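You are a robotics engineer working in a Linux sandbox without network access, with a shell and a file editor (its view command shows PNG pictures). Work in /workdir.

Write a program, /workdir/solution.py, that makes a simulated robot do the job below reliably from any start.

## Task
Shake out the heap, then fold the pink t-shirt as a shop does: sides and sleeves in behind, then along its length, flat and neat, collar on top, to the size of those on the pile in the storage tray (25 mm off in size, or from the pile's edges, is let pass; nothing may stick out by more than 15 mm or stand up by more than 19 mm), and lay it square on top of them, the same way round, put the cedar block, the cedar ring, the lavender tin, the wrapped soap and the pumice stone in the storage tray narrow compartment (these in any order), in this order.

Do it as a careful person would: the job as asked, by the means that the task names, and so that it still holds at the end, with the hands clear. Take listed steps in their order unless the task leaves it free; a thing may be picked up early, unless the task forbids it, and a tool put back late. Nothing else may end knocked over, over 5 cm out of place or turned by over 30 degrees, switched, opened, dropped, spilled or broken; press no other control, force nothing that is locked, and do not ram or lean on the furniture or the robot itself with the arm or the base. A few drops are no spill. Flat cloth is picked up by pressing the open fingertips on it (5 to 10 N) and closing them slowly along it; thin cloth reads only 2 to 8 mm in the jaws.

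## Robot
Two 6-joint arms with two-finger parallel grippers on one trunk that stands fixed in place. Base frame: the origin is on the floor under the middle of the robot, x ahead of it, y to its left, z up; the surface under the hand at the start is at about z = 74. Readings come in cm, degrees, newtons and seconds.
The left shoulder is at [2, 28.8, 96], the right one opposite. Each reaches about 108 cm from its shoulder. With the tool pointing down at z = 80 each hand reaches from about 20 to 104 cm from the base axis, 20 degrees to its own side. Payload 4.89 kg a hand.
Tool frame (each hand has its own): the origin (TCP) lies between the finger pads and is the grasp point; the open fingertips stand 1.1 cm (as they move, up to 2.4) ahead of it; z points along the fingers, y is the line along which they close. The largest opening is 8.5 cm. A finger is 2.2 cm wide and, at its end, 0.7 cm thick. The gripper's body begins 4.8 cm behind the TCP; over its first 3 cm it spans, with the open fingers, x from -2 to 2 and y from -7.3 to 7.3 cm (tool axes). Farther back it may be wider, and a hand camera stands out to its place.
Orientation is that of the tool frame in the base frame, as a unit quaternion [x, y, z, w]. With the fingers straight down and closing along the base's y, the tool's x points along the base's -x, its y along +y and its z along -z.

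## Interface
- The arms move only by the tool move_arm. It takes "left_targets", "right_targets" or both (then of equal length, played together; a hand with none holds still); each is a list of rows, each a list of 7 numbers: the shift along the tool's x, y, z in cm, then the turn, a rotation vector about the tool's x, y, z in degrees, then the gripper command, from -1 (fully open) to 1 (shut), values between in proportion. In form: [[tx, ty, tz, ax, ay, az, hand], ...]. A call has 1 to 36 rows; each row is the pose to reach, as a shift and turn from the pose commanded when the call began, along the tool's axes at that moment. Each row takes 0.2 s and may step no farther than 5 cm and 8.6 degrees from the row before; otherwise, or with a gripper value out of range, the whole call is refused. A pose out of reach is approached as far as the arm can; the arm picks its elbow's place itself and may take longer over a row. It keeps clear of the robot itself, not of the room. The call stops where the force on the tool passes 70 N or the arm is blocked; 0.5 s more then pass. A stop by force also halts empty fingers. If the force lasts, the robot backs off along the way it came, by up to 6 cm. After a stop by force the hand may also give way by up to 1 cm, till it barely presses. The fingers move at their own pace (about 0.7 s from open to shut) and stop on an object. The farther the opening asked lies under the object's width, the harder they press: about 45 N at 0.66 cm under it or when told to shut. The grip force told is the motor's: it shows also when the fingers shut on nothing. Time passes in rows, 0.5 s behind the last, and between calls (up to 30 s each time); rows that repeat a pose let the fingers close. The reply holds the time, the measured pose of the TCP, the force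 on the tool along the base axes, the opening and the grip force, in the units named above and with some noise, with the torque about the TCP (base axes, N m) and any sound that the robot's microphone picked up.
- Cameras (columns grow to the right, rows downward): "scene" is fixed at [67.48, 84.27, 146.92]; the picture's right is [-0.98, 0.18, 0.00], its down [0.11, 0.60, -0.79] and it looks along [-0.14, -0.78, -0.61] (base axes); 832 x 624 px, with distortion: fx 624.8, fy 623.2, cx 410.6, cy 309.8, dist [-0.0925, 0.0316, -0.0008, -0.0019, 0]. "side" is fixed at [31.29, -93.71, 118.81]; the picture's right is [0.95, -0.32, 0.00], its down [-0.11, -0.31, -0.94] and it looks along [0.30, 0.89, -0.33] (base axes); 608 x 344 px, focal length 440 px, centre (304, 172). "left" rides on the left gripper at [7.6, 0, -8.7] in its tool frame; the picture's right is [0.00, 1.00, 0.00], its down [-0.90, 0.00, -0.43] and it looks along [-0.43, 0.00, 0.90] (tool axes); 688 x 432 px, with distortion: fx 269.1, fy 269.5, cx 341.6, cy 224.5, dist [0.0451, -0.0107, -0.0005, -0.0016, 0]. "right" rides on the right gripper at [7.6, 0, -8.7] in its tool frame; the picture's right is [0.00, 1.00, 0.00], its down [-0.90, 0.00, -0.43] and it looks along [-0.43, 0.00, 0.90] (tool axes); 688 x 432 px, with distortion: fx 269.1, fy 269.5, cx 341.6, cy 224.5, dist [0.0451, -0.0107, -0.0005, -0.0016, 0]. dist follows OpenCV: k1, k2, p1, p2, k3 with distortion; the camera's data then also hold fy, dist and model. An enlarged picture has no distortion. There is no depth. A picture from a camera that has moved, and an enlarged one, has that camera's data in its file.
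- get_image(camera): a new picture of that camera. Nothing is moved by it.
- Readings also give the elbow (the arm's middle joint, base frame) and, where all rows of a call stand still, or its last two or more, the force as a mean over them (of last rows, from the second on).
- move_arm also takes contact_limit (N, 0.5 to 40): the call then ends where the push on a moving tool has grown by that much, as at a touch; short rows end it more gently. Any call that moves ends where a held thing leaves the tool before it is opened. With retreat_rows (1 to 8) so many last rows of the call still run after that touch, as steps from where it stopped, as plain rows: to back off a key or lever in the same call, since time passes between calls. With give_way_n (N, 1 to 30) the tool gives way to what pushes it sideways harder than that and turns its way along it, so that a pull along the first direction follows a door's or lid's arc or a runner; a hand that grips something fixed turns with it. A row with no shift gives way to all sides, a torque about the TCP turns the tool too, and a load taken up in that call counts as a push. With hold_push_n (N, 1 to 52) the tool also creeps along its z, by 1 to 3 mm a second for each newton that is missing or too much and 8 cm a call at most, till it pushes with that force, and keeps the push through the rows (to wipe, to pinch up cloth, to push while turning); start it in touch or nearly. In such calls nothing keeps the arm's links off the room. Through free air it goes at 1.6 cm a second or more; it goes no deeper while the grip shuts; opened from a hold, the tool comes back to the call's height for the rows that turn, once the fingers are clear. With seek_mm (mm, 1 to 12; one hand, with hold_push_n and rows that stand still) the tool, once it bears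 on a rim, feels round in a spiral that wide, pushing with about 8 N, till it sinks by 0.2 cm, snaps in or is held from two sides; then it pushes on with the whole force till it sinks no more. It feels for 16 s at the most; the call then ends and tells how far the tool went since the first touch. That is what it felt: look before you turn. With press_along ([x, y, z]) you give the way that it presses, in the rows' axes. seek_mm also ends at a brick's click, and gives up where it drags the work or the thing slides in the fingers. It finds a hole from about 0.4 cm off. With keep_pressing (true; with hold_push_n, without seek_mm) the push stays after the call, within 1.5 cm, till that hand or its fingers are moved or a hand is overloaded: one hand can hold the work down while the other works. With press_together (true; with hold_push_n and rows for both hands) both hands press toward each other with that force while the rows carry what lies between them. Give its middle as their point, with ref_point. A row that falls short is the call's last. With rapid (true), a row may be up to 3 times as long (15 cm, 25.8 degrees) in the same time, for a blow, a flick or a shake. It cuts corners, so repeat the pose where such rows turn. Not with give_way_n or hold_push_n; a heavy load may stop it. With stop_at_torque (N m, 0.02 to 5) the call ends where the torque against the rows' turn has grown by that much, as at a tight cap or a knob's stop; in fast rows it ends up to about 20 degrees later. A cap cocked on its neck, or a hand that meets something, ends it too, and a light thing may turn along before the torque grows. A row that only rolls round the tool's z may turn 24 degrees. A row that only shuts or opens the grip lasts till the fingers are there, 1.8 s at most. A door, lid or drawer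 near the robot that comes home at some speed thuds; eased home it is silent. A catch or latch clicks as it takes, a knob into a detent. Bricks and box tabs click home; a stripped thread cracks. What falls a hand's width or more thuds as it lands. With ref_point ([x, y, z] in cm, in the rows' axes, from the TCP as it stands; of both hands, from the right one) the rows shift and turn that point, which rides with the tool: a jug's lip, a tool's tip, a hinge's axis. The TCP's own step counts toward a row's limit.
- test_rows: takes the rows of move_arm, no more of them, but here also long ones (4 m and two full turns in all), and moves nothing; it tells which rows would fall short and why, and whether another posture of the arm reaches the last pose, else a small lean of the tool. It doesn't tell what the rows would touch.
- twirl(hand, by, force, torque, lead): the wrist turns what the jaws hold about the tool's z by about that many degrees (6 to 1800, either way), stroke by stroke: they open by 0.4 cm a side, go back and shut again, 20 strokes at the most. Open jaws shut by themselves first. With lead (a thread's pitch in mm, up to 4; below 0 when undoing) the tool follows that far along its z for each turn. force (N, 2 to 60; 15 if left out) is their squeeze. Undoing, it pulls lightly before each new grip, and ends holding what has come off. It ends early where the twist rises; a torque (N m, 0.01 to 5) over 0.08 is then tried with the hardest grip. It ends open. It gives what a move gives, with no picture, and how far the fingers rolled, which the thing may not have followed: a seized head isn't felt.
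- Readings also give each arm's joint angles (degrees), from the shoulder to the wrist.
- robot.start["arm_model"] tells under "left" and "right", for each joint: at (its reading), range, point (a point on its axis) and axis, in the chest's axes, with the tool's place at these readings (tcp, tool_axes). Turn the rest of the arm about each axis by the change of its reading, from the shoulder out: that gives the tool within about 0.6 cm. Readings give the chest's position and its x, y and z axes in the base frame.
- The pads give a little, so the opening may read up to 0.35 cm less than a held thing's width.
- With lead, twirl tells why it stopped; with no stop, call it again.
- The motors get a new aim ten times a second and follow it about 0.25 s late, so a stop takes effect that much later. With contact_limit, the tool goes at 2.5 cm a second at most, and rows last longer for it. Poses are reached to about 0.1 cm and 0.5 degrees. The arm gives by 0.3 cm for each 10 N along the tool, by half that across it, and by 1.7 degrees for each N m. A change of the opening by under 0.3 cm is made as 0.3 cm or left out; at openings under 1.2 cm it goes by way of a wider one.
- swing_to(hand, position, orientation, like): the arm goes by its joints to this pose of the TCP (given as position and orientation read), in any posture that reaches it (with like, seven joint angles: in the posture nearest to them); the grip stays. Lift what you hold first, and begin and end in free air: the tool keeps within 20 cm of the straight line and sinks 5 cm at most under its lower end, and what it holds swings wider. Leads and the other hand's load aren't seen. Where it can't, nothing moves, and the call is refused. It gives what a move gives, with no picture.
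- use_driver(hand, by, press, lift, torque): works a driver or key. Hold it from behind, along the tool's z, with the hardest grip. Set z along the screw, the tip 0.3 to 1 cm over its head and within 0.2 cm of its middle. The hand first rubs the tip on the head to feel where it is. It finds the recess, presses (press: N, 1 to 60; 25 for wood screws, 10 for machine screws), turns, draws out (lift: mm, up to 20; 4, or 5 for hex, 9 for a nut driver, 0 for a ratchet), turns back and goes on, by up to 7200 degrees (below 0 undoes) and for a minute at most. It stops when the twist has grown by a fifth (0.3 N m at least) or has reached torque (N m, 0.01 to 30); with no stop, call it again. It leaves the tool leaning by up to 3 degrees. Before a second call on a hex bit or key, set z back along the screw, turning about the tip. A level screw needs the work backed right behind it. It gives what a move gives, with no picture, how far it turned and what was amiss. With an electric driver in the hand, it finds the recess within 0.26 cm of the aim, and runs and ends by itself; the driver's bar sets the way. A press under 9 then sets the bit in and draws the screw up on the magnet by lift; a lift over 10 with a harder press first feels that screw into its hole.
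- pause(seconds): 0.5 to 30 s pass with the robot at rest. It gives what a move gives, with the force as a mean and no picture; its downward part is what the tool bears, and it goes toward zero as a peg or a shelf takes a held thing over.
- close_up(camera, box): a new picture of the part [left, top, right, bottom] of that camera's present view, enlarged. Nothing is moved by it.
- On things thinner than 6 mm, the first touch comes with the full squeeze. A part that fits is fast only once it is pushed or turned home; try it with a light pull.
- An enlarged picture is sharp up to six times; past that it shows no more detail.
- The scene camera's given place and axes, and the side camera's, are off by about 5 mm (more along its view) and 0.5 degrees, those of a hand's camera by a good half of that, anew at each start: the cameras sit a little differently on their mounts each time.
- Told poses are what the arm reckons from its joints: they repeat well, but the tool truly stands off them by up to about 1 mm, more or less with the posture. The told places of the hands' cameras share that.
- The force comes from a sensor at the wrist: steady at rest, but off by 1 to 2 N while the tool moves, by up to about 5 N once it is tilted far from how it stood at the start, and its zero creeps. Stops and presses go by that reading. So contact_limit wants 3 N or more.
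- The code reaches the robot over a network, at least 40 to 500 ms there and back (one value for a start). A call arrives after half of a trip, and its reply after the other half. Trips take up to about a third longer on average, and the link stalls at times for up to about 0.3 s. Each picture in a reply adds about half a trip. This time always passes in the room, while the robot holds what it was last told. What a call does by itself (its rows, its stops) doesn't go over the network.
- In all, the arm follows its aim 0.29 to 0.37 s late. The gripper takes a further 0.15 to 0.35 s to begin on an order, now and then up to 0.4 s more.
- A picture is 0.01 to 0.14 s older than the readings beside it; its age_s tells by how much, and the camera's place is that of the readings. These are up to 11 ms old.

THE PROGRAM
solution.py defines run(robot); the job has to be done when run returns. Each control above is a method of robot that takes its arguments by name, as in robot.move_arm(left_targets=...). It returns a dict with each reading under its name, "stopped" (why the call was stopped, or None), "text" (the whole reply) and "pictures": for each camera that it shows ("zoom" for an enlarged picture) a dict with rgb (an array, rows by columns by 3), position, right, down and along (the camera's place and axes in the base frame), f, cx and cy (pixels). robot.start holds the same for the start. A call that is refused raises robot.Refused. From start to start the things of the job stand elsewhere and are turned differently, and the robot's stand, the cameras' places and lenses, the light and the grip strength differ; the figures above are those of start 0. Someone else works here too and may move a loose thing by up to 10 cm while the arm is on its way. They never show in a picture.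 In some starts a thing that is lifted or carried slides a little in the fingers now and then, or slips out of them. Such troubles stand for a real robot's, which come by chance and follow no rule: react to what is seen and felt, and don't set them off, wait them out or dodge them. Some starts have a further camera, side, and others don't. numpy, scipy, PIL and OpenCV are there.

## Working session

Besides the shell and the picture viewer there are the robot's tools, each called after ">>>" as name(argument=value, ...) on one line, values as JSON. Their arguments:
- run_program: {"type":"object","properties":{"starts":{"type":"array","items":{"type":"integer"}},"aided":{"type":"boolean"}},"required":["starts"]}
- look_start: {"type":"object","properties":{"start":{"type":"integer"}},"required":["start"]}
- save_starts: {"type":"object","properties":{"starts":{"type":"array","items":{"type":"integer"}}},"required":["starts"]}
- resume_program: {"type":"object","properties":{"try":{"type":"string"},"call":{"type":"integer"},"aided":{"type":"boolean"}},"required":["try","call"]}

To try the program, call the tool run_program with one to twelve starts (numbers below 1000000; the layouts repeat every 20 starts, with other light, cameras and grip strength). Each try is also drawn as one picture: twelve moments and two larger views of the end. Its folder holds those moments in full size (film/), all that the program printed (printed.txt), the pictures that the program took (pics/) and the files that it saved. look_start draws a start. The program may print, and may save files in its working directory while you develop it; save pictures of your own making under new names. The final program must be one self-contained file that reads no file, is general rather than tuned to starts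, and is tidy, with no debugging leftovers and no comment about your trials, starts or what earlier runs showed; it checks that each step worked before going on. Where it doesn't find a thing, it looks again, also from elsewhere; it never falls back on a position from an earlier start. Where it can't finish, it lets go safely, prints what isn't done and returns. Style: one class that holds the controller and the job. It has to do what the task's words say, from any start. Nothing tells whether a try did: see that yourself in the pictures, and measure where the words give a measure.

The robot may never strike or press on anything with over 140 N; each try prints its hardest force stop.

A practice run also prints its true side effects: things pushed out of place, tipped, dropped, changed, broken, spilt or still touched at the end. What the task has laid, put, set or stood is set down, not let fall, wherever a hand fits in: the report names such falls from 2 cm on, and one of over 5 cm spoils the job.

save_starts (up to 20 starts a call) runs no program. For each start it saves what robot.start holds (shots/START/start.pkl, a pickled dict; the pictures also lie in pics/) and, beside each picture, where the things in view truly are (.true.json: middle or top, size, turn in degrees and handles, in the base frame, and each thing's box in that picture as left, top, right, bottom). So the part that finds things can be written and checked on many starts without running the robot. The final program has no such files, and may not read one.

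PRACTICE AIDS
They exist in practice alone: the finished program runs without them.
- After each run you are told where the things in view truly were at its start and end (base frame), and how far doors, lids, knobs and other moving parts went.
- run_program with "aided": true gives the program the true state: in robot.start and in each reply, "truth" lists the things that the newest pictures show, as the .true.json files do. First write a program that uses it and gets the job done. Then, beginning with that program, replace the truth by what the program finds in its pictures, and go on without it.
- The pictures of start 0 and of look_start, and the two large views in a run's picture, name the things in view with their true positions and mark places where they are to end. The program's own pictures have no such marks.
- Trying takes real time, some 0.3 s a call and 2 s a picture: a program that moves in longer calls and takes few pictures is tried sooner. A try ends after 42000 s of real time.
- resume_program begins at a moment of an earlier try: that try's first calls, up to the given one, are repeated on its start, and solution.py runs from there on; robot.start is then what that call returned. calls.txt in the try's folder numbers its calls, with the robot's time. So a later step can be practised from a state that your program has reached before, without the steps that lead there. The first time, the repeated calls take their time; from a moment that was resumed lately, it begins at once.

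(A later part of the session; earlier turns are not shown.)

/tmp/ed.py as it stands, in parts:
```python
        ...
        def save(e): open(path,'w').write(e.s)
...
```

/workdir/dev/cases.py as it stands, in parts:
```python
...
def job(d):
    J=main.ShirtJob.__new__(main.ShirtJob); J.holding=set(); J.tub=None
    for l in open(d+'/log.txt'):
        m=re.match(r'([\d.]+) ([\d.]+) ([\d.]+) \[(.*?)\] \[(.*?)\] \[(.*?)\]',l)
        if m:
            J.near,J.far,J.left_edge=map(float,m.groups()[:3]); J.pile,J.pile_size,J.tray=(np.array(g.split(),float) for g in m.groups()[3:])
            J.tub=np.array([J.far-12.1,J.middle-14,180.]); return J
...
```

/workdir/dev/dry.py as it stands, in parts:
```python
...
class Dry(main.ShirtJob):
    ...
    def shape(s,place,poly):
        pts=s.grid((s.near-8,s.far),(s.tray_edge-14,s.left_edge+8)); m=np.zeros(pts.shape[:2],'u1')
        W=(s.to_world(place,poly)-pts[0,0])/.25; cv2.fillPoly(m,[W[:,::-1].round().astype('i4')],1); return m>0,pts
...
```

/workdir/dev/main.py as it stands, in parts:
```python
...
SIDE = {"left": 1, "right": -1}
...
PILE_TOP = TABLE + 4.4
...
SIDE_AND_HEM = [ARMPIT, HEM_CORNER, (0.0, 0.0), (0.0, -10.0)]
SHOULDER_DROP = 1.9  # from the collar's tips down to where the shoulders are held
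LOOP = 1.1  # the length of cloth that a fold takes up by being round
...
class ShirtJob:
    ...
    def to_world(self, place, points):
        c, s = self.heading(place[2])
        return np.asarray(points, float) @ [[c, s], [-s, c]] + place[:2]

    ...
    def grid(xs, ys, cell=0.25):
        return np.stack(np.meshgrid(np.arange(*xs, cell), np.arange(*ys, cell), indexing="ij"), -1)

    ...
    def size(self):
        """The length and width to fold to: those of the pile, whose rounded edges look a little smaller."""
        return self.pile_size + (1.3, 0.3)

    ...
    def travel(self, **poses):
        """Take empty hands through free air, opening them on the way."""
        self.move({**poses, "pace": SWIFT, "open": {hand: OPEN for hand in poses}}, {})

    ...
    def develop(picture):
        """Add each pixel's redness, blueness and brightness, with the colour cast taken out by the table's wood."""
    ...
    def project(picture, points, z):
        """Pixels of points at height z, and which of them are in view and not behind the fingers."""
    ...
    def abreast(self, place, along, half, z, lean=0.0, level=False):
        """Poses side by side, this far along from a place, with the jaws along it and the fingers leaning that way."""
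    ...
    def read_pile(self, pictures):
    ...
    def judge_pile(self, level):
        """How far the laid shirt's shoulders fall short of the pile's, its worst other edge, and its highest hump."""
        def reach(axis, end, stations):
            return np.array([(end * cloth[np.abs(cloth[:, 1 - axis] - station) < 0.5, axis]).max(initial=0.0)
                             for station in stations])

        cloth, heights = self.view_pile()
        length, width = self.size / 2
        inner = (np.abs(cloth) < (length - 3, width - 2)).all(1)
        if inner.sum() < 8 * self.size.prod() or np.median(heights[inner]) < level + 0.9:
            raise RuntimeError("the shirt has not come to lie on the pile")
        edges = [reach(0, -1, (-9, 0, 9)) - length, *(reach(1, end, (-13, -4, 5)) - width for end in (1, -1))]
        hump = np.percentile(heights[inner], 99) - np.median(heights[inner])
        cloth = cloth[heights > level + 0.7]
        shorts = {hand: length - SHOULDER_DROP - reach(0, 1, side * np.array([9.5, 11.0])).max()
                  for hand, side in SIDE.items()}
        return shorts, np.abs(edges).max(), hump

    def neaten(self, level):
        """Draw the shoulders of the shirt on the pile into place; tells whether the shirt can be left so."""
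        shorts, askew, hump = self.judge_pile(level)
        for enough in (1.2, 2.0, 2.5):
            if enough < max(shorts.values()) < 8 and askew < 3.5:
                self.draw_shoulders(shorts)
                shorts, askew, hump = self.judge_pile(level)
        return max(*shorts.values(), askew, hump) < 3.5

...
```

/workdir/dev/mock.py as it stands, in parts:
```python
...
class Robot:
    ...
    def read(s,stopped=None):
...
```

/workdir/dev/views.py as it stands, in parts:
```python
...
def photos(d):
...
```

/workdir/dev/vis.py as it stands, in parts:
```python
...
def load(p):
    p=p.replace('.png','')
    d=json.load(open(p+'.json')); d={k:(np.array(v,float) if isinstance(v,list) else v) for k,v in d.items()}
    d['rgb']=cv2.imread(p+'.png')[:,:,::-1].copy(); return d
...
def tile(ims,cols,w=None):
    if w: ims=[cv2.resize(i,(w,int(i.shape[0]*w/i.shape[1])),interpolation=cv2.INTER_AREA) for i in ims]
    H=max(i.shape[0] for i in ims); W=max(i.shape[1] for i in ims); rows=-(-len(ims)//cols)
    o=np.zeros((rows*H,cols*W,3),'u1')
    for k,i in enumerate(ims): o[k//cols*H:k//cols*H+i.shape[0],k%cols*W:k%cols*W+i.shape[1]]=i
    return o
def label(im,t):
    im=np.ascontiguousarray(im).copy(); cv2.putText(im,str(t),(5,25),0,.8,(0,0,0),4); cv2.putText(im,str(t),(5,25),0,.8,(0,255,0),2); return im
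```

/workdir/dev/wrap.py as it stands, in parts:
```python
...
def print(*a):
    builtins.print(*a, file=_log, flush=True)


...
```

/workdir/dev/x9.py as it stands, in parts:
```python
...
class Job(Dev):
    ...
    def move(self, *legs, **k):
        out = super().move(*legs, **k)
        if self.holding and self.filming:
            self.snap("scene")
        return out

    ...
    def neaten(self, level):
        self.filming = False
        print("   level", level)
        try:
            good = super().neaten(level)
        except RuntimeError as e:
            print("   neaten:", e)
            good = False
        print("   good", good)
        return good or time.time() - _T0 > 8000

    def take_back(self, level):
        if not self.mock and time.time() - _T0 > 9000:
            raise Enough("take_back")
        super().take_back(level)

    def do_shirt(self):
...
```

```bash
cd /workdir; for s in 1 14; do grep -n -B6 -A3 "#69 " /tmp/mock$s/log.txt | cut -c1-220| head -14; done; grep -B4 -A4 "#86 " /tmp/mock2/log.txt | cut -c1-250 | head -20;  grep -B3 -A3 "#92 " /tmp/mock2/log.txt | cut -c1-250 | head; cat dev/kin.py | head -60
```

```text
224-   45s c205.5 #67 n1   | l [53.0 -0.5 74.0 0.0 -12.0 10.3] e0.0 F[-4.1 -0.0 0.0] w0.5 g40 | r [29.8 -0.5 74.0 0.0 -0.0 10.3] e0.0 F[4.1 0.0 -0.0] w0.5 g40 
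225-        T ([32.7 -4.0 74.3] [48.9 -4.1 74.3] [45.7 45.2 74.3] [43.4 45.0 74.3] [41.2 57.4 71.5]) {'centre': [41.7, 28.7, 74.7], 'top_z': np.float64(78.4), 'lies_open': 0.12}
226-   47s c211.2 #68 n26   | l [53.5 1.7 87.4 0.8 -12.0 0.0] e0.0 F[-5.6 -0.1 0.0] w0.5 g40 | r [29.3 1.3 87.4 0.8 0.0 0.0] e0.0 F[5.6 0.1 -0.0] w0.5 g40 
227-        T ([30.2 0.9 83.8] [55.9 2.6 74.8] [45.4 24.7 74.3] [45.3 29.8 74.3] [42.4 36.2 71.5]) {'centre': [43.2, 12.0, 76.6], 'top_z': np.float64(89.4), 'lies_open': 0.12}
228-   photo #92 right
229-< fit_part ([50.2 -30.0 95.8] 0.398) 
230:   49s c214.5 #69 n13   | l [53.9 28.1 76.0 0.8 -11.8 -15.0] e0.0 F[-5.6 -0.1 0.0] w0.5 g40 | r [29.7 27.7 76.0 0.8 0.2 -15.0] e0.0 F[5.6 0.1 -0.0] w0.5 g40 
231-        T ([30.8 25.1 74.3] [55.4 15.2 74.3] [45.4 24.7 74.3] [45.3 29.8 74.3] [42.4 36.2 71.5]) {'centre': [43.3, 19.4, 74.8], 'top_z': np.float64(78.9), 'lies_open': 0.12}
232-> release ({left:1 right:-1} 3.0) 
233-   49s c216.4 #70 n7   | l [54.9 29.4 92.0 0.8 -11.8 -0.0] e0.0 F[0.0 0.0 0.0] w3.0 g0 | r [29.7 29.0 92.0 0.8 0.2 -0.0] e0.0 F[0.0 0.0 0.0] w3.0 g0 
227-        T ([34.7 2.1 87.3] [61.2 4.1 75.8] [44.0 27.0 74.3] [56.8 24.3 74.3] [52.0 35.5 74.3]) {'centre': [49.2, 10.5, 77.0], 'top_z': np.float64(89.8), 'lies_open': 0.12}
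228-   photo #91 right
229-< fit_part ([54.5 -30.3 104.4] 0.447) 
230-   49s c213.8 #68 n13   | l [49.6 25.5 76.0 1.5 -11.5 -18.0] e0.0 F[-2.2 -0.1 0.0] w0.5 g40 | r [25.7 24.9 76.0 1.5 0.5 -18.0] e0.0 F[2.2 0.1 -0.0] w0.5 g40 
231-        T ([25.9 23.2 75.5] [56.3 13.6 74.3] [44.0 26.7 74.3] [56.9 24.2 74.3] [52.0 35.5 74.3]) {'centre': [46.7, 16.9, 75.0], 'top_z': np.float64(78.2), 'lies_open': 0.12}
232-> release ({left:1 right:-1} 3.0) 
233:   49s c215.7 #69 n7   | l [50.6 27.0 92.0 1.5 -11.5 0.0] e0.0 F[0.0 0.0 0.0] w3.0 g0 | r [25.7 26.4 92.0 1.5 0.5 -0.0] e0.0 F[0.0 0.0 0.0] w3.0 g0 
234-        T ([27.5 28.1 74.3] [56.4 13.5 74.3] [44.0 26.7 74.3] [56.9 24.2 74.3] [52.0 35.5 74.3]) {'centre': [46.8, 16.7, 74.9], 'top_z': np.float64(78.1), 'lies_open': 0.12}
235-> view_cloth () 
236-   49s c217.8 #70 n8   | l [53.0 47.4 116.8 -90.0 -0.0 -0.0] e0.0 F[0.0 0.0 0.0] w8.5 g0 | r [53.0 8.6 116.8 90.0 0.0 0.0] e0.0 F[0.0 0.0 0.0] w8.5 g0 
   43s c190.8 #62 n5   | l [51.6 25.1 88.0 -54.8 -7.4 -5.2] e0.0 F[0.0 0.0 0.0] w8.2 g0 
> view_cloth () 
   43s c192.3 #63 n5   | l [58.5 31.7 116.8 -90.0 0.0 -0.0] e0.0 F[0.0 0.0 0.0] w8.5 g0 | r [58.5 -7.1 116.8 90.0 -0.0 0.0] e0.0 F[0.0 0.0 0.0] w8.5 g0 
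   photo #85 left
   photo #86 right
< view_cloth (<(350, 390)> <(350, 390, 2)> {left:pic right:pic}) 
> measure_fold ([49.5 12.3 90.0] <(30933, 2)>) 
< measure_fold ([51.6 12.7 91.5] [66.6 29.8]) 
   widths [28.  29.  29.3 30.  30.5 30.3 30.3 30.8 30.3 30.5 29.8 29.5 29.5 29.
--
< view_pile (<(5, 2)> [78.0 78.0 78.0 78.0 78.0]) 
> draw_shoulders ({left:3.0 right:4.5}) 
   55s c254.9 #85 n14   | l [65.4 -41.0 79.3 90.8 20.7 -21.9] e0.0 F[0.0 0.0 0.0] w0.0 g40 | r [64.2 -61.0 79.3 90.8 -0.0 -0.0] e0.0 F[0.0 0.0 0.0] w0.0 g40 
        T ([61.1 -66.9 74.3] [60.0 -25.4 74.3] [46.3 -64.0 78.6] [51.6 -30.8 74.3] [54.9 -50.3 78.6]) {'centre': [50.7, -51.0, 77.8], 'top_z': np.float64(82.6), 'lies_open': 0.12}
   56s c261.8 #86 n12 {hold_push_n:4}  | l [70.1 -43.2 74.9 90.8 24.2 -24.7] e5.3 F[0.0 0.0 0.0] w0.0 g40 | r [67.2 -61.0 74.0 90.8 -0.0 -0.0] e5.3 F[0.0 0.0 0.0] w0.0 g40 
   57s c262.9 #87 n3   | l [70.1 -43.2 80.9 90.8 33.6 -34.4] e0.0 F[0.0 0.0 0.0] w0.0 g40 | r [67.2 -61.0 80.0 90.8 -0.0 -0.0] e0.0 F[0.0 0.0 0.0] w0.0 g40 
> view_pile () 
   58s c264.8 #88 n7   | l [48.0 -2.7 99.0 90.8 -0.0 -0.0] e0.0 F[0.0 0.0 0.0] w0.0 g40 | r [67.2 -61.0 86.0 90.8 -0.0 -0.0] e0.0 F[0.0 0.0 0.0] w0.0 g40 
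   58s c266.7 #89 n7   | r [56.3 -41.1 119.7 90.0 -0.0 -9.5] e0.0 F[0.0 0.0 0.0] w8.5 g0 
< view_pile (<(5, 2)> [78.0 78.0 78.0 78.0 78.0]) 
> draw_shoulders ({left:0.300 right:2.6}) 
   60s c271.5 #91 n14   | l [68.1 -41.0 79.3 90.8 24.2 -24.7] e0.0 F[0.0 0.0 0.0] w0.0 g40 | r [66.1 -61.0 79.3 90.8 0.0 -0.0] e0.0 F[0.0 0.0 0.0] w0.0 g40 
   61s c278.4 #92 n12 {hold_push_n:4}  | l [70.2 -43.2 74.9 90.8 24.2 -24.7] e5.3 F[0.0 0.0 0.0] w0.0 g40 | r [68.3 -61.0 74.0 90.8 0.0 -0.0] e5.3 F[0.0 0.0 0.0] w0.0 g40 
   61s c279.5 #93 n3   | l [70.2 -43.2 80.9 90.8 33.6 -34.4] e0.0 F[0.0 0.0 0.0] w0.0 g40 | r [68.3 -61.0 80.0 90.8 0.0 -0.0] e0.0 F[0.0 0.0 0.0] w0.0 g40 
> view_pile () 
   62s c281.4 #94 n7   | l [48.0 -2.8 99.0 90.8 -0.0 -0.0] e0.0 F[0.0 0.0 0.0] w0.0 g40 | r [68.3 -61.0 86.0 90.8 0.0 -0.0] e0.0 F[0.0 0.0 0.0] w0.0 g40 
import numpy as np
from scipy.spatial.transform import Rotation as Rot
def ik(hand,p,R):
    """returns (q, points, problem)"""
    p=np.array(p,float); R=np.array(R,float)
    if hand=='right':
        M=np.diag([1,-1,1.]); p=M@p; R=M@R@M
    b=np.array([6,42,96.]); w=p-R[:,2]*24.2-b; D=np.hypot(w[0],w[1]); bad=[]
    if D<13.5: return None,None,'axis'
    phi=np.arctan2(w[1],w[0])+np.arcsin(13.4/D)
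    f=np.array([np.cos(phi),np.sin(phi),0]); l=np.array([-f[1],f[0],0]); z=R[:,2]
    a=np.cross(z,l); s=np.linalg.norm(a); a=a/max(s,1e-9)
    q6=np.degrees(np.arccos(np.clip(-z@l,-1,1)))
    w1=w-10*a; r,h=w1@f,w1[2]; d=np.hypot(r,h)
    c=(d*d-42.5**2-39.2**2)/(2*42.5*39.2)
    if c>np.cos(np.radians(2)): bad.append(f'reach+{d-81.68:.1f}')
    q4=np.arccos(np.clip(c,-1,1)); q2=np.arctan2(r,h)-np.arctan2(39.2*np.sin(q4),42.5+39.2*np.cos(q4))
    q5=np.degrees(q2+q4-np.arctan2(a@f,a[2]))+90
    if q5>300: q5-=360
    q7=np.degrees(np.arctan2(-R[:,0]@np.cross(-z,a),-R[:,0]@a))
    q=np.array([-np.degrees(phi),np.degrees(q2),np.degrees(q4),q5,q6,q7])
    for i,(lo,hi) in enumerate([(-170,170),(-95,112),(0,164),(-66,273),(12,168),(-175,175)]):
        if not lo<=q[i]<=hi: bad.append(f'q{i}={q[i]:.0f}')
    e=b+42.5*(np.sin(q2)*f+np.cos(q2)*np.array([0,0,1.])); W1=b+r*f+np.array([0,0,h])
    pts=np.array([b-13.8*l,e-13.8*l,e,W1,W1-13.4*l,b+w,p-R[:,2]*8,p])
    if hand=='right': pts=pts*[1,-1,1]
    return q,pts,' '.join(bad)
RAD=np.array([6,6,5,5,5,4.8,2.5])
def gap(A,B):
    t=np.linspace(0,1,9)[None,:,None]
    a=(A[:-1,None]*(1-t)+A[1:,None]*t).reshape(-1,3); b=(B[:-1,None]*(1-t)+B[1:,None]*t).reshape(-1,3); r=np.repeat(RAD,9)
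    return (np.linalg.norm(a[:,None]-b[None],axis=2)-r[:,None]-r[None]).min()
if __name__=='__main__':
    R=Rot.from_quat([0,1,0,0]).as_matrix()
    print(ik('left',[54.5,13.38,108.55],R)[0],ik('right',[57.82,-43.97,102.72],R)[0])
```

```bash
cd /workdir; PYTHONPATH=$PYTHONPATH:dev python3 dev/t13.py runs/016_start75 runs/016_start79 2>&1 | head -20
```

```text
runs/016_start75 #156 [0.6 2.1 1.4 2. ] median 2.6 max 4.6
runs/016_start75 #167 [0.6 2.1 1.4 1.8] median 2.6 max 5.3
runs/016_start75 #178 [0.1 1.4 1.8 2.8] median 2.3 max 5.6
runs/016_start75 #189 [-1.6  0.9  2.3  3.8] median 2.6 max 6.8
runs/016_start75 #269 [-1.6  0.9  2.3  4. ] median 2.6 max 6.6
runs/016_start79 #168 [3.  5.  0.9 1.8] median 3.2 max 7.0
runs/016_start79 #179 [1.  3.8 1.1 2.2] median 2.7 max 6.2
runs/016_start79 #190 [0.5 2.  1.1 2.2] median 3.0 max 6.5
runs/016_start79 #201 [-3.8 -0.8  1.7  4.2] median 2.7 max 7.7
```

View /workdir/dev/o.png

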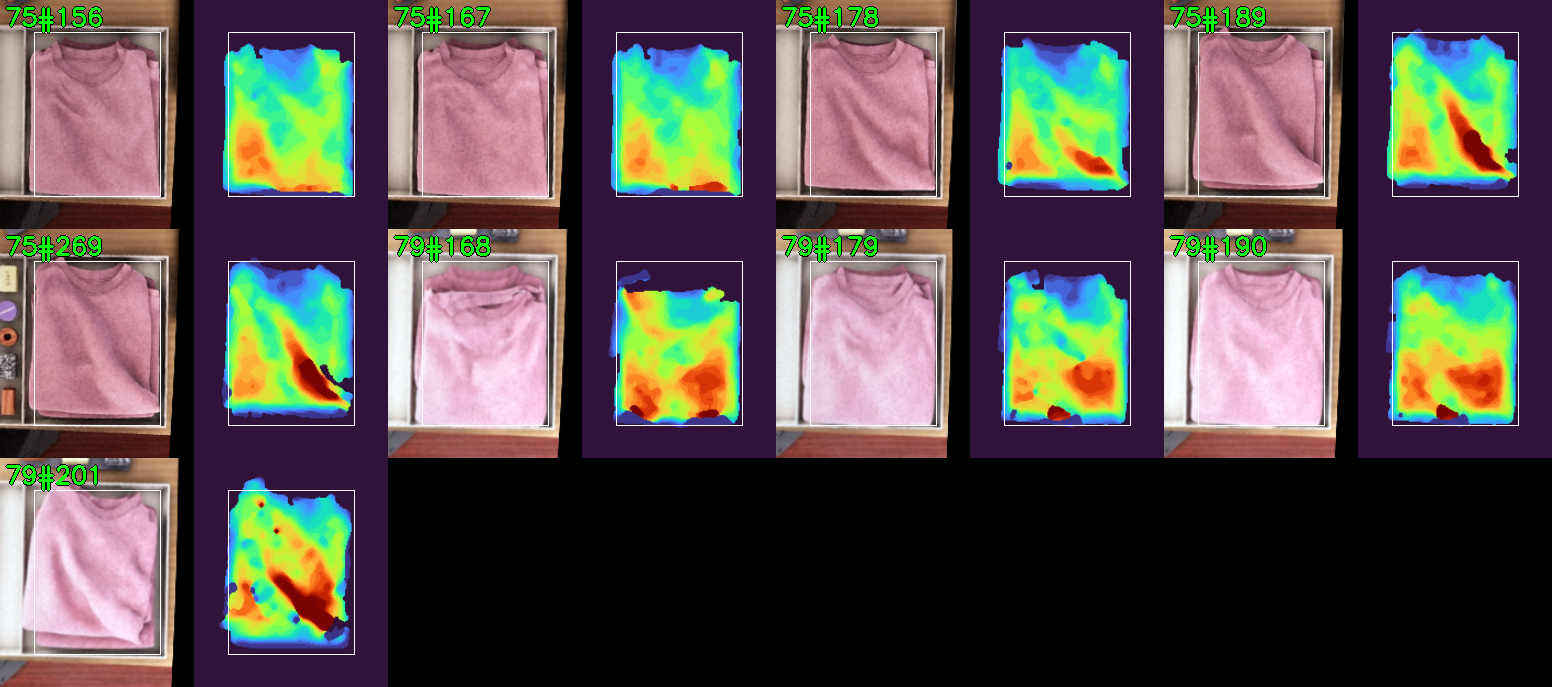

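```bash
cd /workdir; python3 - <<'E'
s=open('dev/main.py').read()
old=s[s.index("        edges = [reach(0, -1, (-9, 0, 9)) - length"):s.index("        return shorts, np.abs(edges).max(), hump")]
new='''        edges = [reach(0, -1, (-9, 0, 9)) - length, *(reach(1, end, (-13, -4, 5)) - width for end in (1, -1))]
        hump = np.percentile(heights[inner], 99) - np.median(heights[inner])
        cloth = cloth[heights > level + 0.7]
        centre = (reach(1, 1, (2, 5, 8)) - reach(1, -1, (2, 5, 8))).mean() / 2
        shorts = {hand: length - SHOULDER_DROP - reach(0, 1, centre + side * np.array([9.5, 11.0])).max()
                  for hand, side in SIDE.items()}
'''
s=s.replace(old,new)
open('dev/main.py','w').write(s)
E
PYTHONPATH=$PYTHONPATH:dev python3 dev/t13.py runs/016_start75 runs/016_start79 2>&1 | head -20
```

```text
runs/016_start75 #156 [0.6 2.1 1.4 2. ] median 2.6 max 4.6
runs/016_start75 #167 [0.6 2.1 1.4 1.8] median 2.6 max 5.3
runs/016_start75 #178 [0.1 1.1 1.8 2.8] median 2.3 max 5.6
runs/016_start75 #189 [-1.6  0.6  2.3  3.8] median 2.6 max 6.8
runs/016_start75 #269 [-1.6  0.6  2.3  4. ] median 2.6 max 6.6
runs/016_start79 #168 [3.  5.  0.9 1.8] median 3.2 max 7.0
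runs/016_start79 #179 [1.  3.8 1.1 2.2] median 2.7 max 6.2
runs/016_start79 #190 [0.5 2.  1.1 2.2] median 3.0 max 6.5
runs/016_start79 #201 [-3.5 -0.8  1.7  4.2] median 2.7 max 7.7
```

```bash
cd /workdir; cat > dev/t21.py <<'E'
from cases import *
from main import *
def pic(J,p): return dict(J.develop({a:b for a,b in load(p).items() if not isinstance(b,str)}),shut=False)
ims=[]
for arg in sys.argv[1:]:
    d,ks=arg.split(':'); J=job(d); P=[p for p in photos(d) if p[0]=='view_pile']
    P=[P[i:i+2] for i in range(0,len(P),3)]
    level={'016_start75':77.9,'016_start79':78.8}.get(d[5:])
    if level is None: level=np.median(J.read_pile([pic(J,P[0][0][1]),pic(J,P[0][1][1])])[1])
    for k in map(int,ks.split(',')):
        a,b=P[k]
        pics=[pic(J,a[1]),pic(J,b[1])]; cloth,h=J.read_pile(pics); J.view_pile=lambda:(cloth,h)
        try: r=J.judge_pile(level); r=np.round([*r[0].values(),*r[1:]],1)
        except RuntimeError as e: r=e
        print(d,a[3],r,'level %.1f median %.1f max %.1f'%(level,np.median(h)-level,np.percentile(h,99.8)-level))
        local=J.grid((-22,22),(-18,18),.25); H=np.zeros(local.shape[:2]); idx=np.round((cloth-local[0,0])/.25).astype(int); ok=((idx>=0)&(idx<H.shape)).all(1); H[idx[ok,0],idx[ok,1]]=np.maximum(h-level,.3)[ok]
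        im=cv2.resize(cv2.applyColorMap(np.clip(H/6*255,0,255).astype('u1'),cv2.COLORMAP_TURBO)[...,::-1].copy(),None,fx=2.5,fy=2.5,interpolation=0)
        fine=J.grid((-22,22),(-18,18),.1)
        u,v,_=J.project(pics[0],J.to_world(J.pile,fine),level+1.5); rgb=cv2.remap(pics[0]['rgb'],u,v,cv2.INTER_CUBIC)
        out=[]
        for i in (rgb,im):
            c=((np.array([[-18.6,-14.3],[18.6,14.3]])-local[0,0])/.1).astype(int)[:,::-1]; cv2.rectangle(i,tuple(c[0].tolist()),tuple(c[1].tolist()),(255,255,255),1); out.append(i[::-1,::-1].copy())
        ims.append(label(np.hstack(out),d[-2:]+a[3]))
save('dev/o.png',tile(ims,2))
E
PYTHONPATH=$PYTHONPATH:dev python3 dev/t21.py runs/016_start75:0,2 runs/016_start79:1,2 2>&1 | head
```

```text
runs/016_start75 #156 [0.6 2.1 1.4 2. ] level 77.9 median 2.6 max 4.6
runs/016_start75 #178 [0.1 1.1 1.8 2.8] level 77.9 median 2.3 max 5.6
runs/016_start79 #179 [1.  3.8 1.1 2.2] level 78.8 median 2.7 max 6.2
runs/016_start79 #190 [0.5 2.  1.1 2.2] level 78.8 median 3.0 max 6.5
```

View /workdir/dev/o.png

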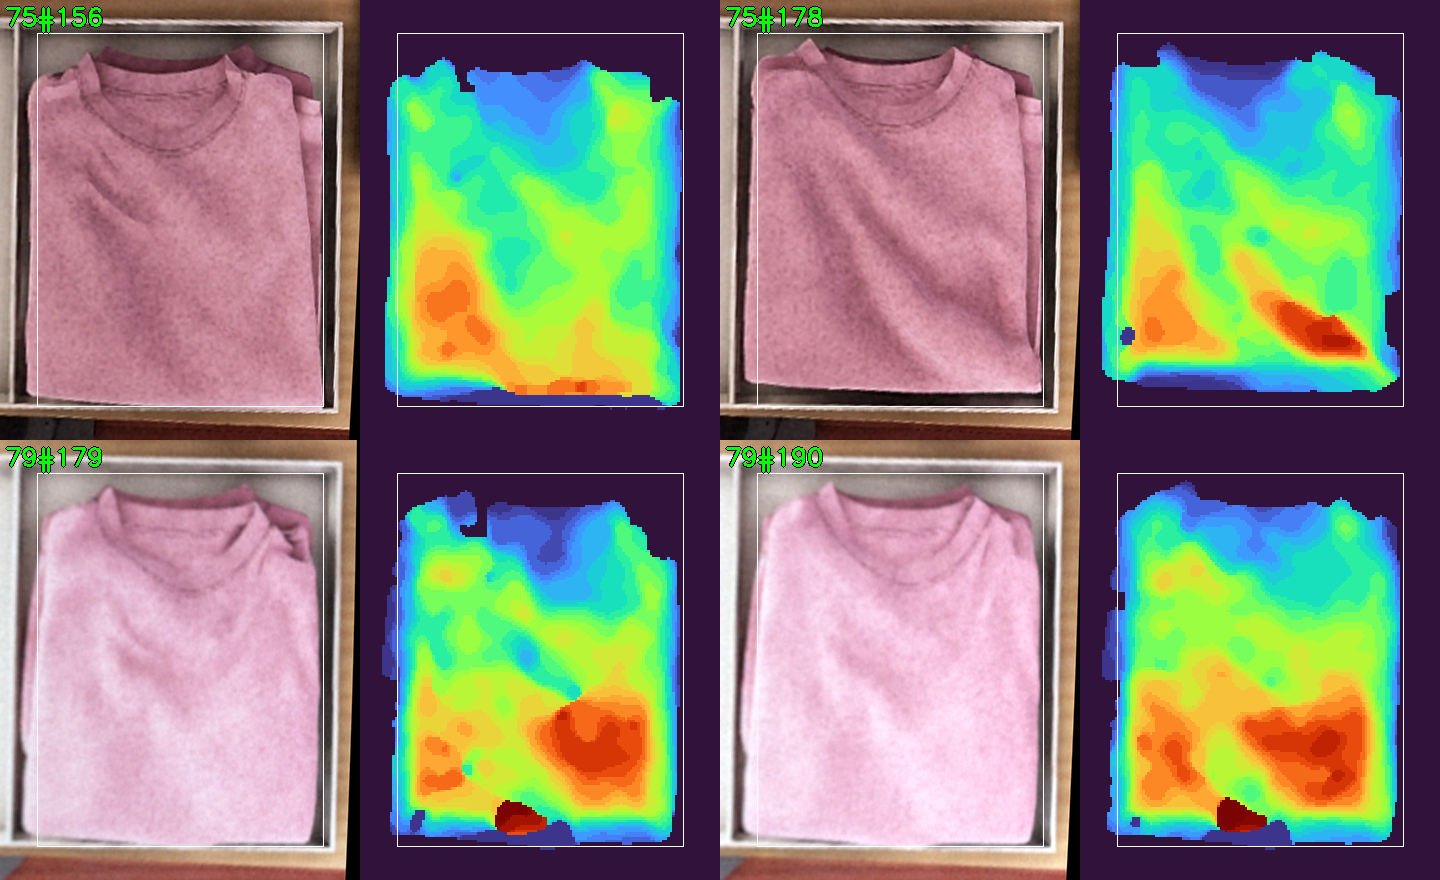

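```bash
cd /workdir; sed -i 's/centre + side \* np.array(\[9.5, 11.0\])/centre + side * np.array([11.0, 12.0])/; s/^SHOULDER_DROP = 1.9 /SHOULDER_DROP = 2.3 /' dev/main.py; PYTHONPATH=$PYTHONPATH:dev python3 dev/t13.py runs/016_start75 runs/016_start79 2>&1 | head -20
python3 - <<'E'
s=open('/workdir/dev/x9.py').read()
s=s.replace('''            good = super().neaten(level)
''','''            good = super().neaten(level)
            if self.mock or time.time() - _T0 < 12500:
                print("   PAT")
                line = np.array([*self.to_world(self.pile, (self.size[0] / 2, 0)), self.pile[2] + 180])
                at = lambda z, behind: self.abreast(line, behind, 9.0, PILE_TOP + z)
                self.travel(**at(20, 28))
                for behind in (29,):
                    self.move({**at(7, behind), "open": dict.fromkeys(SIDE, 6.0)})
                    self.move({**at(0.0, behind), "pace": 0.5}, contact_limit=8, may_stop=True)
                    self.move({"rows": 3}, {**at(7, behind), "pace": 2.0})
                self.judge_pile(level)
''')
open('/workdir/dev/x9.py','w').write(s)
E
cat dev/main.py dev/wrap.py dev/x9.py > solution.py; (timeout 300 python3 dev/mock.py 4 > /tmp/m4.out 2>&1 &); timeout 300 python3 dev/mock.py 19; sleep 5; cat /tmp/m4.out; grep -n "Traceback\|stopped\|folding" /tmp/mock19/log.txt /tmp/mock4/log.txt | head
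```

```text
runs/016_start75 #156 [1.2 1.7 1.4 2. ] median 2.6 max 4.6
runs/016_start75 #167 [1.5 2.  1.4 1.8] median 2.6 max 5.3
runs/016_start75 #178 [1.2 1.7 1.8 2.8] median 2.3 max 5.6
runs/016_start75 #189 [-1.3  1.   2.3  3.8] median 2.6 max 6.8
runs/016_start75 #269 [-2.   1.2  2.3  4. ] median 2.6 max 6.6
runs/016_start79 #168 [4.1 7.1 0.9 1.8] median 3.2 max 7.0
runs/016_start79 #179 [0.8 4.3 1.1 2.2] median 2.7 max 6.2
runs/016_start79 #190 [0.3 2.3 1.1 2.2] median 3.0 max 6.5
runs/016_start79 #201 [-1.4 -0.2  1.7  4.2] median 2.7 max 7.7
clock 430 real 44
time 430.29999999999933
   !! call 87 row 4: left reach+0.0 at [ 67. -41.  77.]
   !! call 93 row 0: left reach+0.6 at [ 69. -41.  77.]
clock 429 real 40
time 429.09999999999934
```

```bash
cd /workdir; sed -i 's/if enough < max(shorts.values()) < 8 and/if enough < max(shorts.values()) < 9 and/; s/for enough in (1.2, 2.0, 2.5):/for enough in (1.2, 2.3, 2.8):/' dev/main.py; cp dev/main.py dev/main_v8.py; cat dev/main.py dev/wrap.py dev/x9.py > solution.py; python3 -c "import ast;ast.parse(open('solution.py').read())"
```

```text
(no output)
```

>>> run_program(starts=[101,103,109,113,114,117], aided=true)

```text
start 101: the program ran to its end; ended at 493 s after 195 calls; force stops 0; side effects: none; picture: runs/018_start101/film.png
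truly, at the start (base frame, cm): pink t-shirt middle [42.7, 12.7, 78.4], its own corners (two of the hem, then the upper outer ends) [[33.3, 12.0, 74.3], [43.7, 14.6, 74.2], [34.6, 0.2, 75.2], [35.8, 18.7, 74.1]], the middle of its top edge [53.6, 9.6, 74.4], 12% lying open; cedar block middle [77.1, -23.0, 75.9], turned -94.0 degrees; storage tray narrow compartment top [45.6, -16.1, 74.5], turned -96.0 degrees; cedar ring middle [81.8, -38.7, 75.7], turned -102.0 degrees; lavender tin middle [83.1, -28.8, 76.0], turned -102.0 degrees; wrapped soap middle [75.7, -32.9, 75.9], turned -94.0 degrees; pumice stone middle [74.4, -42.8, 76.2], turned -94.0 degrees; folded pink t-shirt middle [43.2, -37.3, 77.4], turned -96.0 degrees; clothes tub middle [61.7, 39.1, 78.5], turned -112.0 degrees; storage tray middle [43.7, -33.0, 75.5], turned -96.0 degrees; folded pink t-shirt middle [43.9, -37.8, 75.4], turned -97.0 degrees
truly, at the end (base frame, cm): pink t-shirt middle [40.4, 33.5, 76.8], its own corners (two of the hem, then the upper outer ends) [[40.9, 23.9, 75.8], [41.8, 29.3, 83.4], [38.2, 34.1, 75.0], [59.3, 49.6, 74.1]], the middle of its top edge [26.5, 35.6, 74.2], 24% lying open; cedar block middle [61.7, -18.1, 75.6], turned 173.0 degrees; storage tray narrow compartment top [45.6, -16.1, 74.5], turned -96.0 degrees; cedar ring middle [38.1, -15.3, 75.4], turned -108.0 degrees; lavender tin middle [55.8, -17.5, 75.7], turned -19.0 degrees; wrapped soap middle [48.6, -16.5, 75.6], turned 173.0 degrees; pumice stone middle [30.6, -14.4, 75.9], turned -7.0 degrees; folded pink t-shirt middle [43.2, -37.3, 77.4], turned -96.0 degrees
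capped take_lowest
clock 493 real 10035

start 103: the program ran to its end; ended at 569 s after 269 calls; force stops 0; side effects: none; picture: runs/018_start103/film.png
truly, at the start (base frame, cm): pink t-shirt middle [52.7, 12.7, 78.4], its own corners (two of the hem, then the upper outer ends) [[43.3, 12.0, 74.3], [53.7, 14.6, 74.2], [44.6, 0.2, 75.2], [45.8, 18.7, 74.1]], the middle of its top edge [63.6, 9.6, 74.4], 12% lying open; cedar block middle [79.1, -21.0, 75.9], turned -86.0 degrees; storage tray narrow compartment top [52.1, -18.2, 74.5], turned -88.0 degrees; cedar ring middle [85.9, -36.0, 75.7], turned -94.0 degrees; lavender tin middle [85.9, -26.0, 76.0], turned -94.0 degrees; wrapped soap middle [79.1, -31.0, 75.9], turned -86.0 degrees; pumice stone middle [79.1, -41.0, 76.2], turned -86.0 degrees; small board middle [82.5, -31.0, 74.4], turned -90.0 degrees; folded pink t-shirt middle [52.6, -39.5, 77.4], turned -88.0 degrees; storage tray middle [52.5, -35.2, 75.5], turned -88.0 degrees; folded pink t-shirt middle [53.3, -39.0, 75.4], turned -89.0 degrees; clothes tub middle [60.7, 40.3, 78.5], turned -110.0 degrees; blue scarf middle [71.9, -67.9, 76.7], its own corners [[78.5, -60.9, 74.4], [62.9, -61.7, 74.4], [63.3, -72.6, 74.4], [81.5, -75.4, 74.6]], 28% lying open
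truly, at the end (base frame, cm): pink t-shirt middle [50.0, -38.9, 79.7], its own corners (two of the hem, then the upper outer ends) [[63.8, -32.9, 79.2], [65.6, -44.3, 78.8], [51.3, -33.1, 80.1], [56.8, -37.3, 79.2]], the middle of its top edge [66.8, -37.0, 78.6], 27% lying open; cedar block middle [37.1, -18.5, 75.6], turned 2.0 degrees; storage tray narrow compartment top [52.1, -18.2, 74.5], turned -88.0 degrees; cedar ring middle [52.8, -18.0, 75.4], turned -22.0 degrees; lavender tin middle [59.1, -18.0, 75.7], turned -92.0 degrees; wrapped soap middle [45.4, -18.2, 75.6], turned 2.0 degrees; pumice stone middle [66.3, -17.8, 75.9], turned 3.0 degrees; folded pink t-shirt middle [52.6, -39.5, 77.4], turned -88.0 degrees
clock 569 real 11798

start 109: the program ran to its end; ended at 554 s after 244 calls; force stops 0; side effects: none; picture: runs/018_start109/film.png
truly, at the start (base frame, cm): pink t-shirt middle [54.3, 8.2, 78.4], its own corners (two of the hem, then the upper outer ends) [[63.7, 9.0, 74.3], [53.3, 6.4, 74.2], [62.4, 20.7, 75.2], [61.2, 2.3, 74.1]], the middle of its top edge [43.4, 11.4, 74.4], 12% lying open; cedar block middle [79.1, -21.0, 75.9], turned -86.0 degrees; storage tray narrow compartment top [52.7, -17.5, 74.5], turned -88.0 degrees; cedar ring middle [85.9, -36.0, 75.7], turned -94.0 degrees; lavender tin middle [85.9, -26.0, 76.0], turned -94.0 degrees; wrapped soap middle [79.1, -31.0, 75.9], turned -86.0 degrees; pumice stone middle [79.1, -41.0, 76.2], turned -86.0 degrees; folded pink t-shirt middle [53.2, -38.9, 77.4], turned -88.0 degrees; storage tray middle [53.2, -34.5, 75.5], turned -88.0 degrees; folded pink t-shirt middle [53.9, -38.4, 75.4], turned -89.0 degrees
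truly, at the end (base frame, cm): pink t-shirt middle [57.7, 26.2, 78.5], its own corners (two of the hem, then the upper outer ends) [[54.7, 18.1, 81.3], [59.8, 18.9, 75.4], [63.6, 10.7, 74.4], [54.3, 34.5, 75.9]], the middle of its top edge [58.8, 26.4, 74.1], 12% lying open; cedar block middle [38.1, -17.9, 75.6], turned -179.0 degrees; storage tray narrow compartment top [52.7, -17.5, 74.5], turned -88.0 degrees; cedar ring middle [54.3, -17.4, 75.4], turned -90.0 degrees; lavender tin middle [61.0, -17.4, 75.7], turned -92.0 degrees; wrapped soap middle [46.7, -17.9, 75.6], turned 2.0 degrees; pumice stone middle [68.1, -17.2, 75.9], turned -178.0 degrees; folded pink t-shirt middle [53.2, -38.9, 77.4], turned -88.0 degrees
capped take_lowest
clock 554 real 11571

start 113: the program ran to its end; ended at 561 s after 265 calls; force stops 0; side effects: none; picture: runs/018_start113/film.png
truly, at the start (base frame, cm): pink t-shirt middle [47.7, 2.8, 78.4], its own corners (two of the hem, then the upper outer ends) [[38.3, 2.0, 74.3], [48.7, 4.6, 74.2], [39.6, -9.8, 75.2], [40.8, 8.7, 74.1]], the middle of its top edge [58.6, -0.4, 74.4], 12% lying open; cedar block middle [74.1, -31.0, 75.9], turned -86.0 degrees; storage tray narrow compartment top [46.1, -27.6, 74.5], turned -86.0 degrees; cedar ring middle [80.9, -46.0, 75.7], turned -94.0 degrees; lavender tin middle [80.9, -36.0, 76.0], turned -94.0 degrees; wrapped soap middle [74.1, -41.0, 75.9], turned -86.0 degrees; pumice stone middle [74.1, -51.0, 76.2], turned -86.0 degrees; folded pink t-shirt middle [47.4, -48.9, 77.4], turned -86.0 degrees; folded pink t-shirt middle [48.0, -48.2, 75.4], turned -87.0 degrees; storage tray middle [47.2, -44.6, 75.5], turned -86.0 degrees; small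 board middle [77.5, -41.0, 74.4], turned -90.0 degrees; clothes tub middle [72.6, 33.1, 78.5], turned -82.0 degrees; blue scarf middle [66.9, -77.9, 76.7], its own corners [[73.5, -70.9, 74.4], [57.9, -71.7, 74.4], [58.3, -82.6, 74.4], [76.6, -85.4, 74.6]], 28% lying open; shallow tub middle [66.5, -78.1, 76.5], turned -90.0 degrees
truly, at the end (base frame, cm): pink t-shirt middle [45.7, -48.7, 79.7], its own corners (two of the hem, then the upper outer ends) [[59.2, -42.5, 79.2], [60.2, -54.6, 79.2], [47.1, -44.0, 79.6], [50.0, -47.3, 78.9]], the middle of its top edge [63.0, -47.6, 79.0], 28% lying open; cedar block middle [30.8, -28.9, 75.6], turned 5.0 degrees; storage tray narrow compartment top [46.0, -27.6, 74.5], turned -86.0 degrees; cedar ring middle [53.9, -26.9, 75.4], turned -89.0 degrees; lavender tin middle [60.4, -26.4, 75.7], turned -90.0 degrees; wrapped soap middle [38.9, -28.3, 75.6], turned -176.0 degrees; pumice stone middle [46.8, -27.8, 75.9], turned 4.0 degrees; folded pink t-shirt middle [47.4, -48.9, 77.4], turned -86.0 degrees
clock 561 real 11628

start 114: the program ran to its end; ended at 550 s after 256 calls; force stops 0; side effects: none; picture: runs/018_start114/film.png
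truly, at the start (base frame, cm): pink t-shirt middle [49.3, 13.2, 78.4], its own corners (two of the hem, then the upper outer ends) [[58.7, 14.0, 74.3], [48.3, 11.4, 74.2], [57.4, 25.7, 75.2], [56.2, 7.3, 74.1]], the middle of its top edge [38.4, 16.4, 74.4], 12% lying open; cedar block middle [85.7, -18.4, 75.9], turned -113.0 degrees; storage tray narrow compartment top [47.6, -13.8, 74.5], turned -91.0 degrees; cedar ring middle [85.1, -34.8, 75.7], turned -121.0 degrees; lavender tin middle [89.6, -25.9, 76.0], turned -121.0 degrees; wrapped soap middle [81.2, -27.3, 75.9], turned -113.0 degrees; pumice stone middle [76.8, -36.3, 76.2], turned -113.0 degrees; folded pink t-shirt middle [47.0, -35.1, 77.4], turned -91.0 degrees; folded pink t-shirt middle [47.8, -35.1, 75.4], turned -92.0 degrees; storage tray middle [47.2, -30.8, 75.5], turned -91.0 degrees; clothes tub middle [62.9, 46.1, 78.5], turned -61.0 degrees; small board middle [84.3, -28.8, 74.4], turned -117.0 degrees; blue scarf middle [66.9, -62.9, 76.7], its own corners [[73.5, -55.9, 74.4], [57.9, -56.7, 74.4], [58.3, -67.6, 74.4], [76.5, -70.4, 74.6]], 28% lying open; shallow tub middle [66.5, -63.1, 76.5], turned -90.0 degrees
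truly, at the end (base frame, cm): pink t-shirt middle [41.9, -30.2, 80.4], its own corners (two of the hem, then the upper outer ends) [[60.1, -25.4, 79.5], [54.7, -43.3, 79.4], [47.4, -25.9, 79.7], [37.7, -33.6, 80.0]], the middle of its top edge [50.0, -21.0, 82.1], 27% lying open; cedar block middle [32.9, -12.9, 75.6], turned -1.0 degrees; storage tray narrow compartment top [47.6, -13.8, 74.5], turned -91.0 degrees; cedar ring middle [56.3, -13.6, 75.4], turned -123.0 degrees; lavender tin middle [62.7, -13.9, 75.7], turned -123.0 degrees; wrapped soap middle [40.9, -13.0, 75.6], turned -2.0 degrees; pumice stone middle [49.1, -13.3, 75.9], turned -3.0 degrees
clock 550 real 12564

start 117: the program ran to its end; ended at 585 s after 248 calls; force stops 0; side effects: none; picture: runs/018_start117/film.png
truly, at the start (base frame, cm): pink t-shirt middle [47.7, 7.7, 78.4], its own corners (two of the hem, then the upper outer ends) [[38.3, 7.0, 74.3], [48.7, 9.6, 74.2], [39.6, -4.8, 75.2], [40.8, 13.7, 74.1]], the middle of its top edge [58.6, 4.6, 74.4], 12% lying open; cedar block middle [82.8, -29.7, 75.9], turned -113.0 degrees; storage tray narrow compartment top [46.3, -23.8, 74.5], turned -88.0 degrees; cedar ring middle [82.1, -46.2, 75.7], turned -121.0 degrees; lavender tin middle [86.6, -37.3, 76.0], turned -121.0 degrees; wrapped soap middle [78.3, -38.7, 75.9], turned -113.0 degrees; pumice stone middle [73.7, -47.6, 76.2], turned -113.0 degrees; folded pink t-shirt middle [46.9, -45.1, 77.4], turned -87.0 degrees; folded pink t-shirt middle [47.6, -44.6, 75.4], turned -89.0 degrees; storage tray middle [46.9, -40.8, 75.5], turned -88.0 degrees; small board middle [81.3, -40.2, 74.4], turned -117.0 degrees; blue scarf middle [66.9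, -72.9, 76.7], its own corners [[73.5, -65.9, 74.4], [57.9, -66.7, 74.4], [58.3, -77.6, 74.4], [76.5, -80.4, 74.6]], 28% lying open; shallow tub middle [66.5, -73.1, 76.5], turned -90.0 degrees
truly, at the end (base frame, cm): pink t-shirt middle [45.1, -45.4, 79.6], its own corners (two of the hem, then the upper outer ends) [[58.8, -38.2, 79.3], [58.9, -49.6, 79.7], [49.1, -40.1, 79.6], [49.5, -48.8, 78.9]], the middle of its top edge [62.3, -45.3, 78.6], 27% lying open; cedar block middle [31.4, -24.6, 75.6], turned 2.0 degrees; storage tray narrow compartment top [46.3, -23.8, 74.5], turned -88.0 degrees; cedar ring middle [55.2, -23.8, 75.4], turned -120.0 degrees; lavender tin middle [61.8, -23.6, 75.7], turned -120.0 degrees; wrapped soap middle [40.0, -24.3, 75.6], turned 2.0 degrees; pumice stone middle [48.2, -24.2, 75.9], turned 3.0 degrees; folded pink t-shirt middle [46.9, -45.1, 77.4], turned -87.0 degrees
clock 584 real 11932
```

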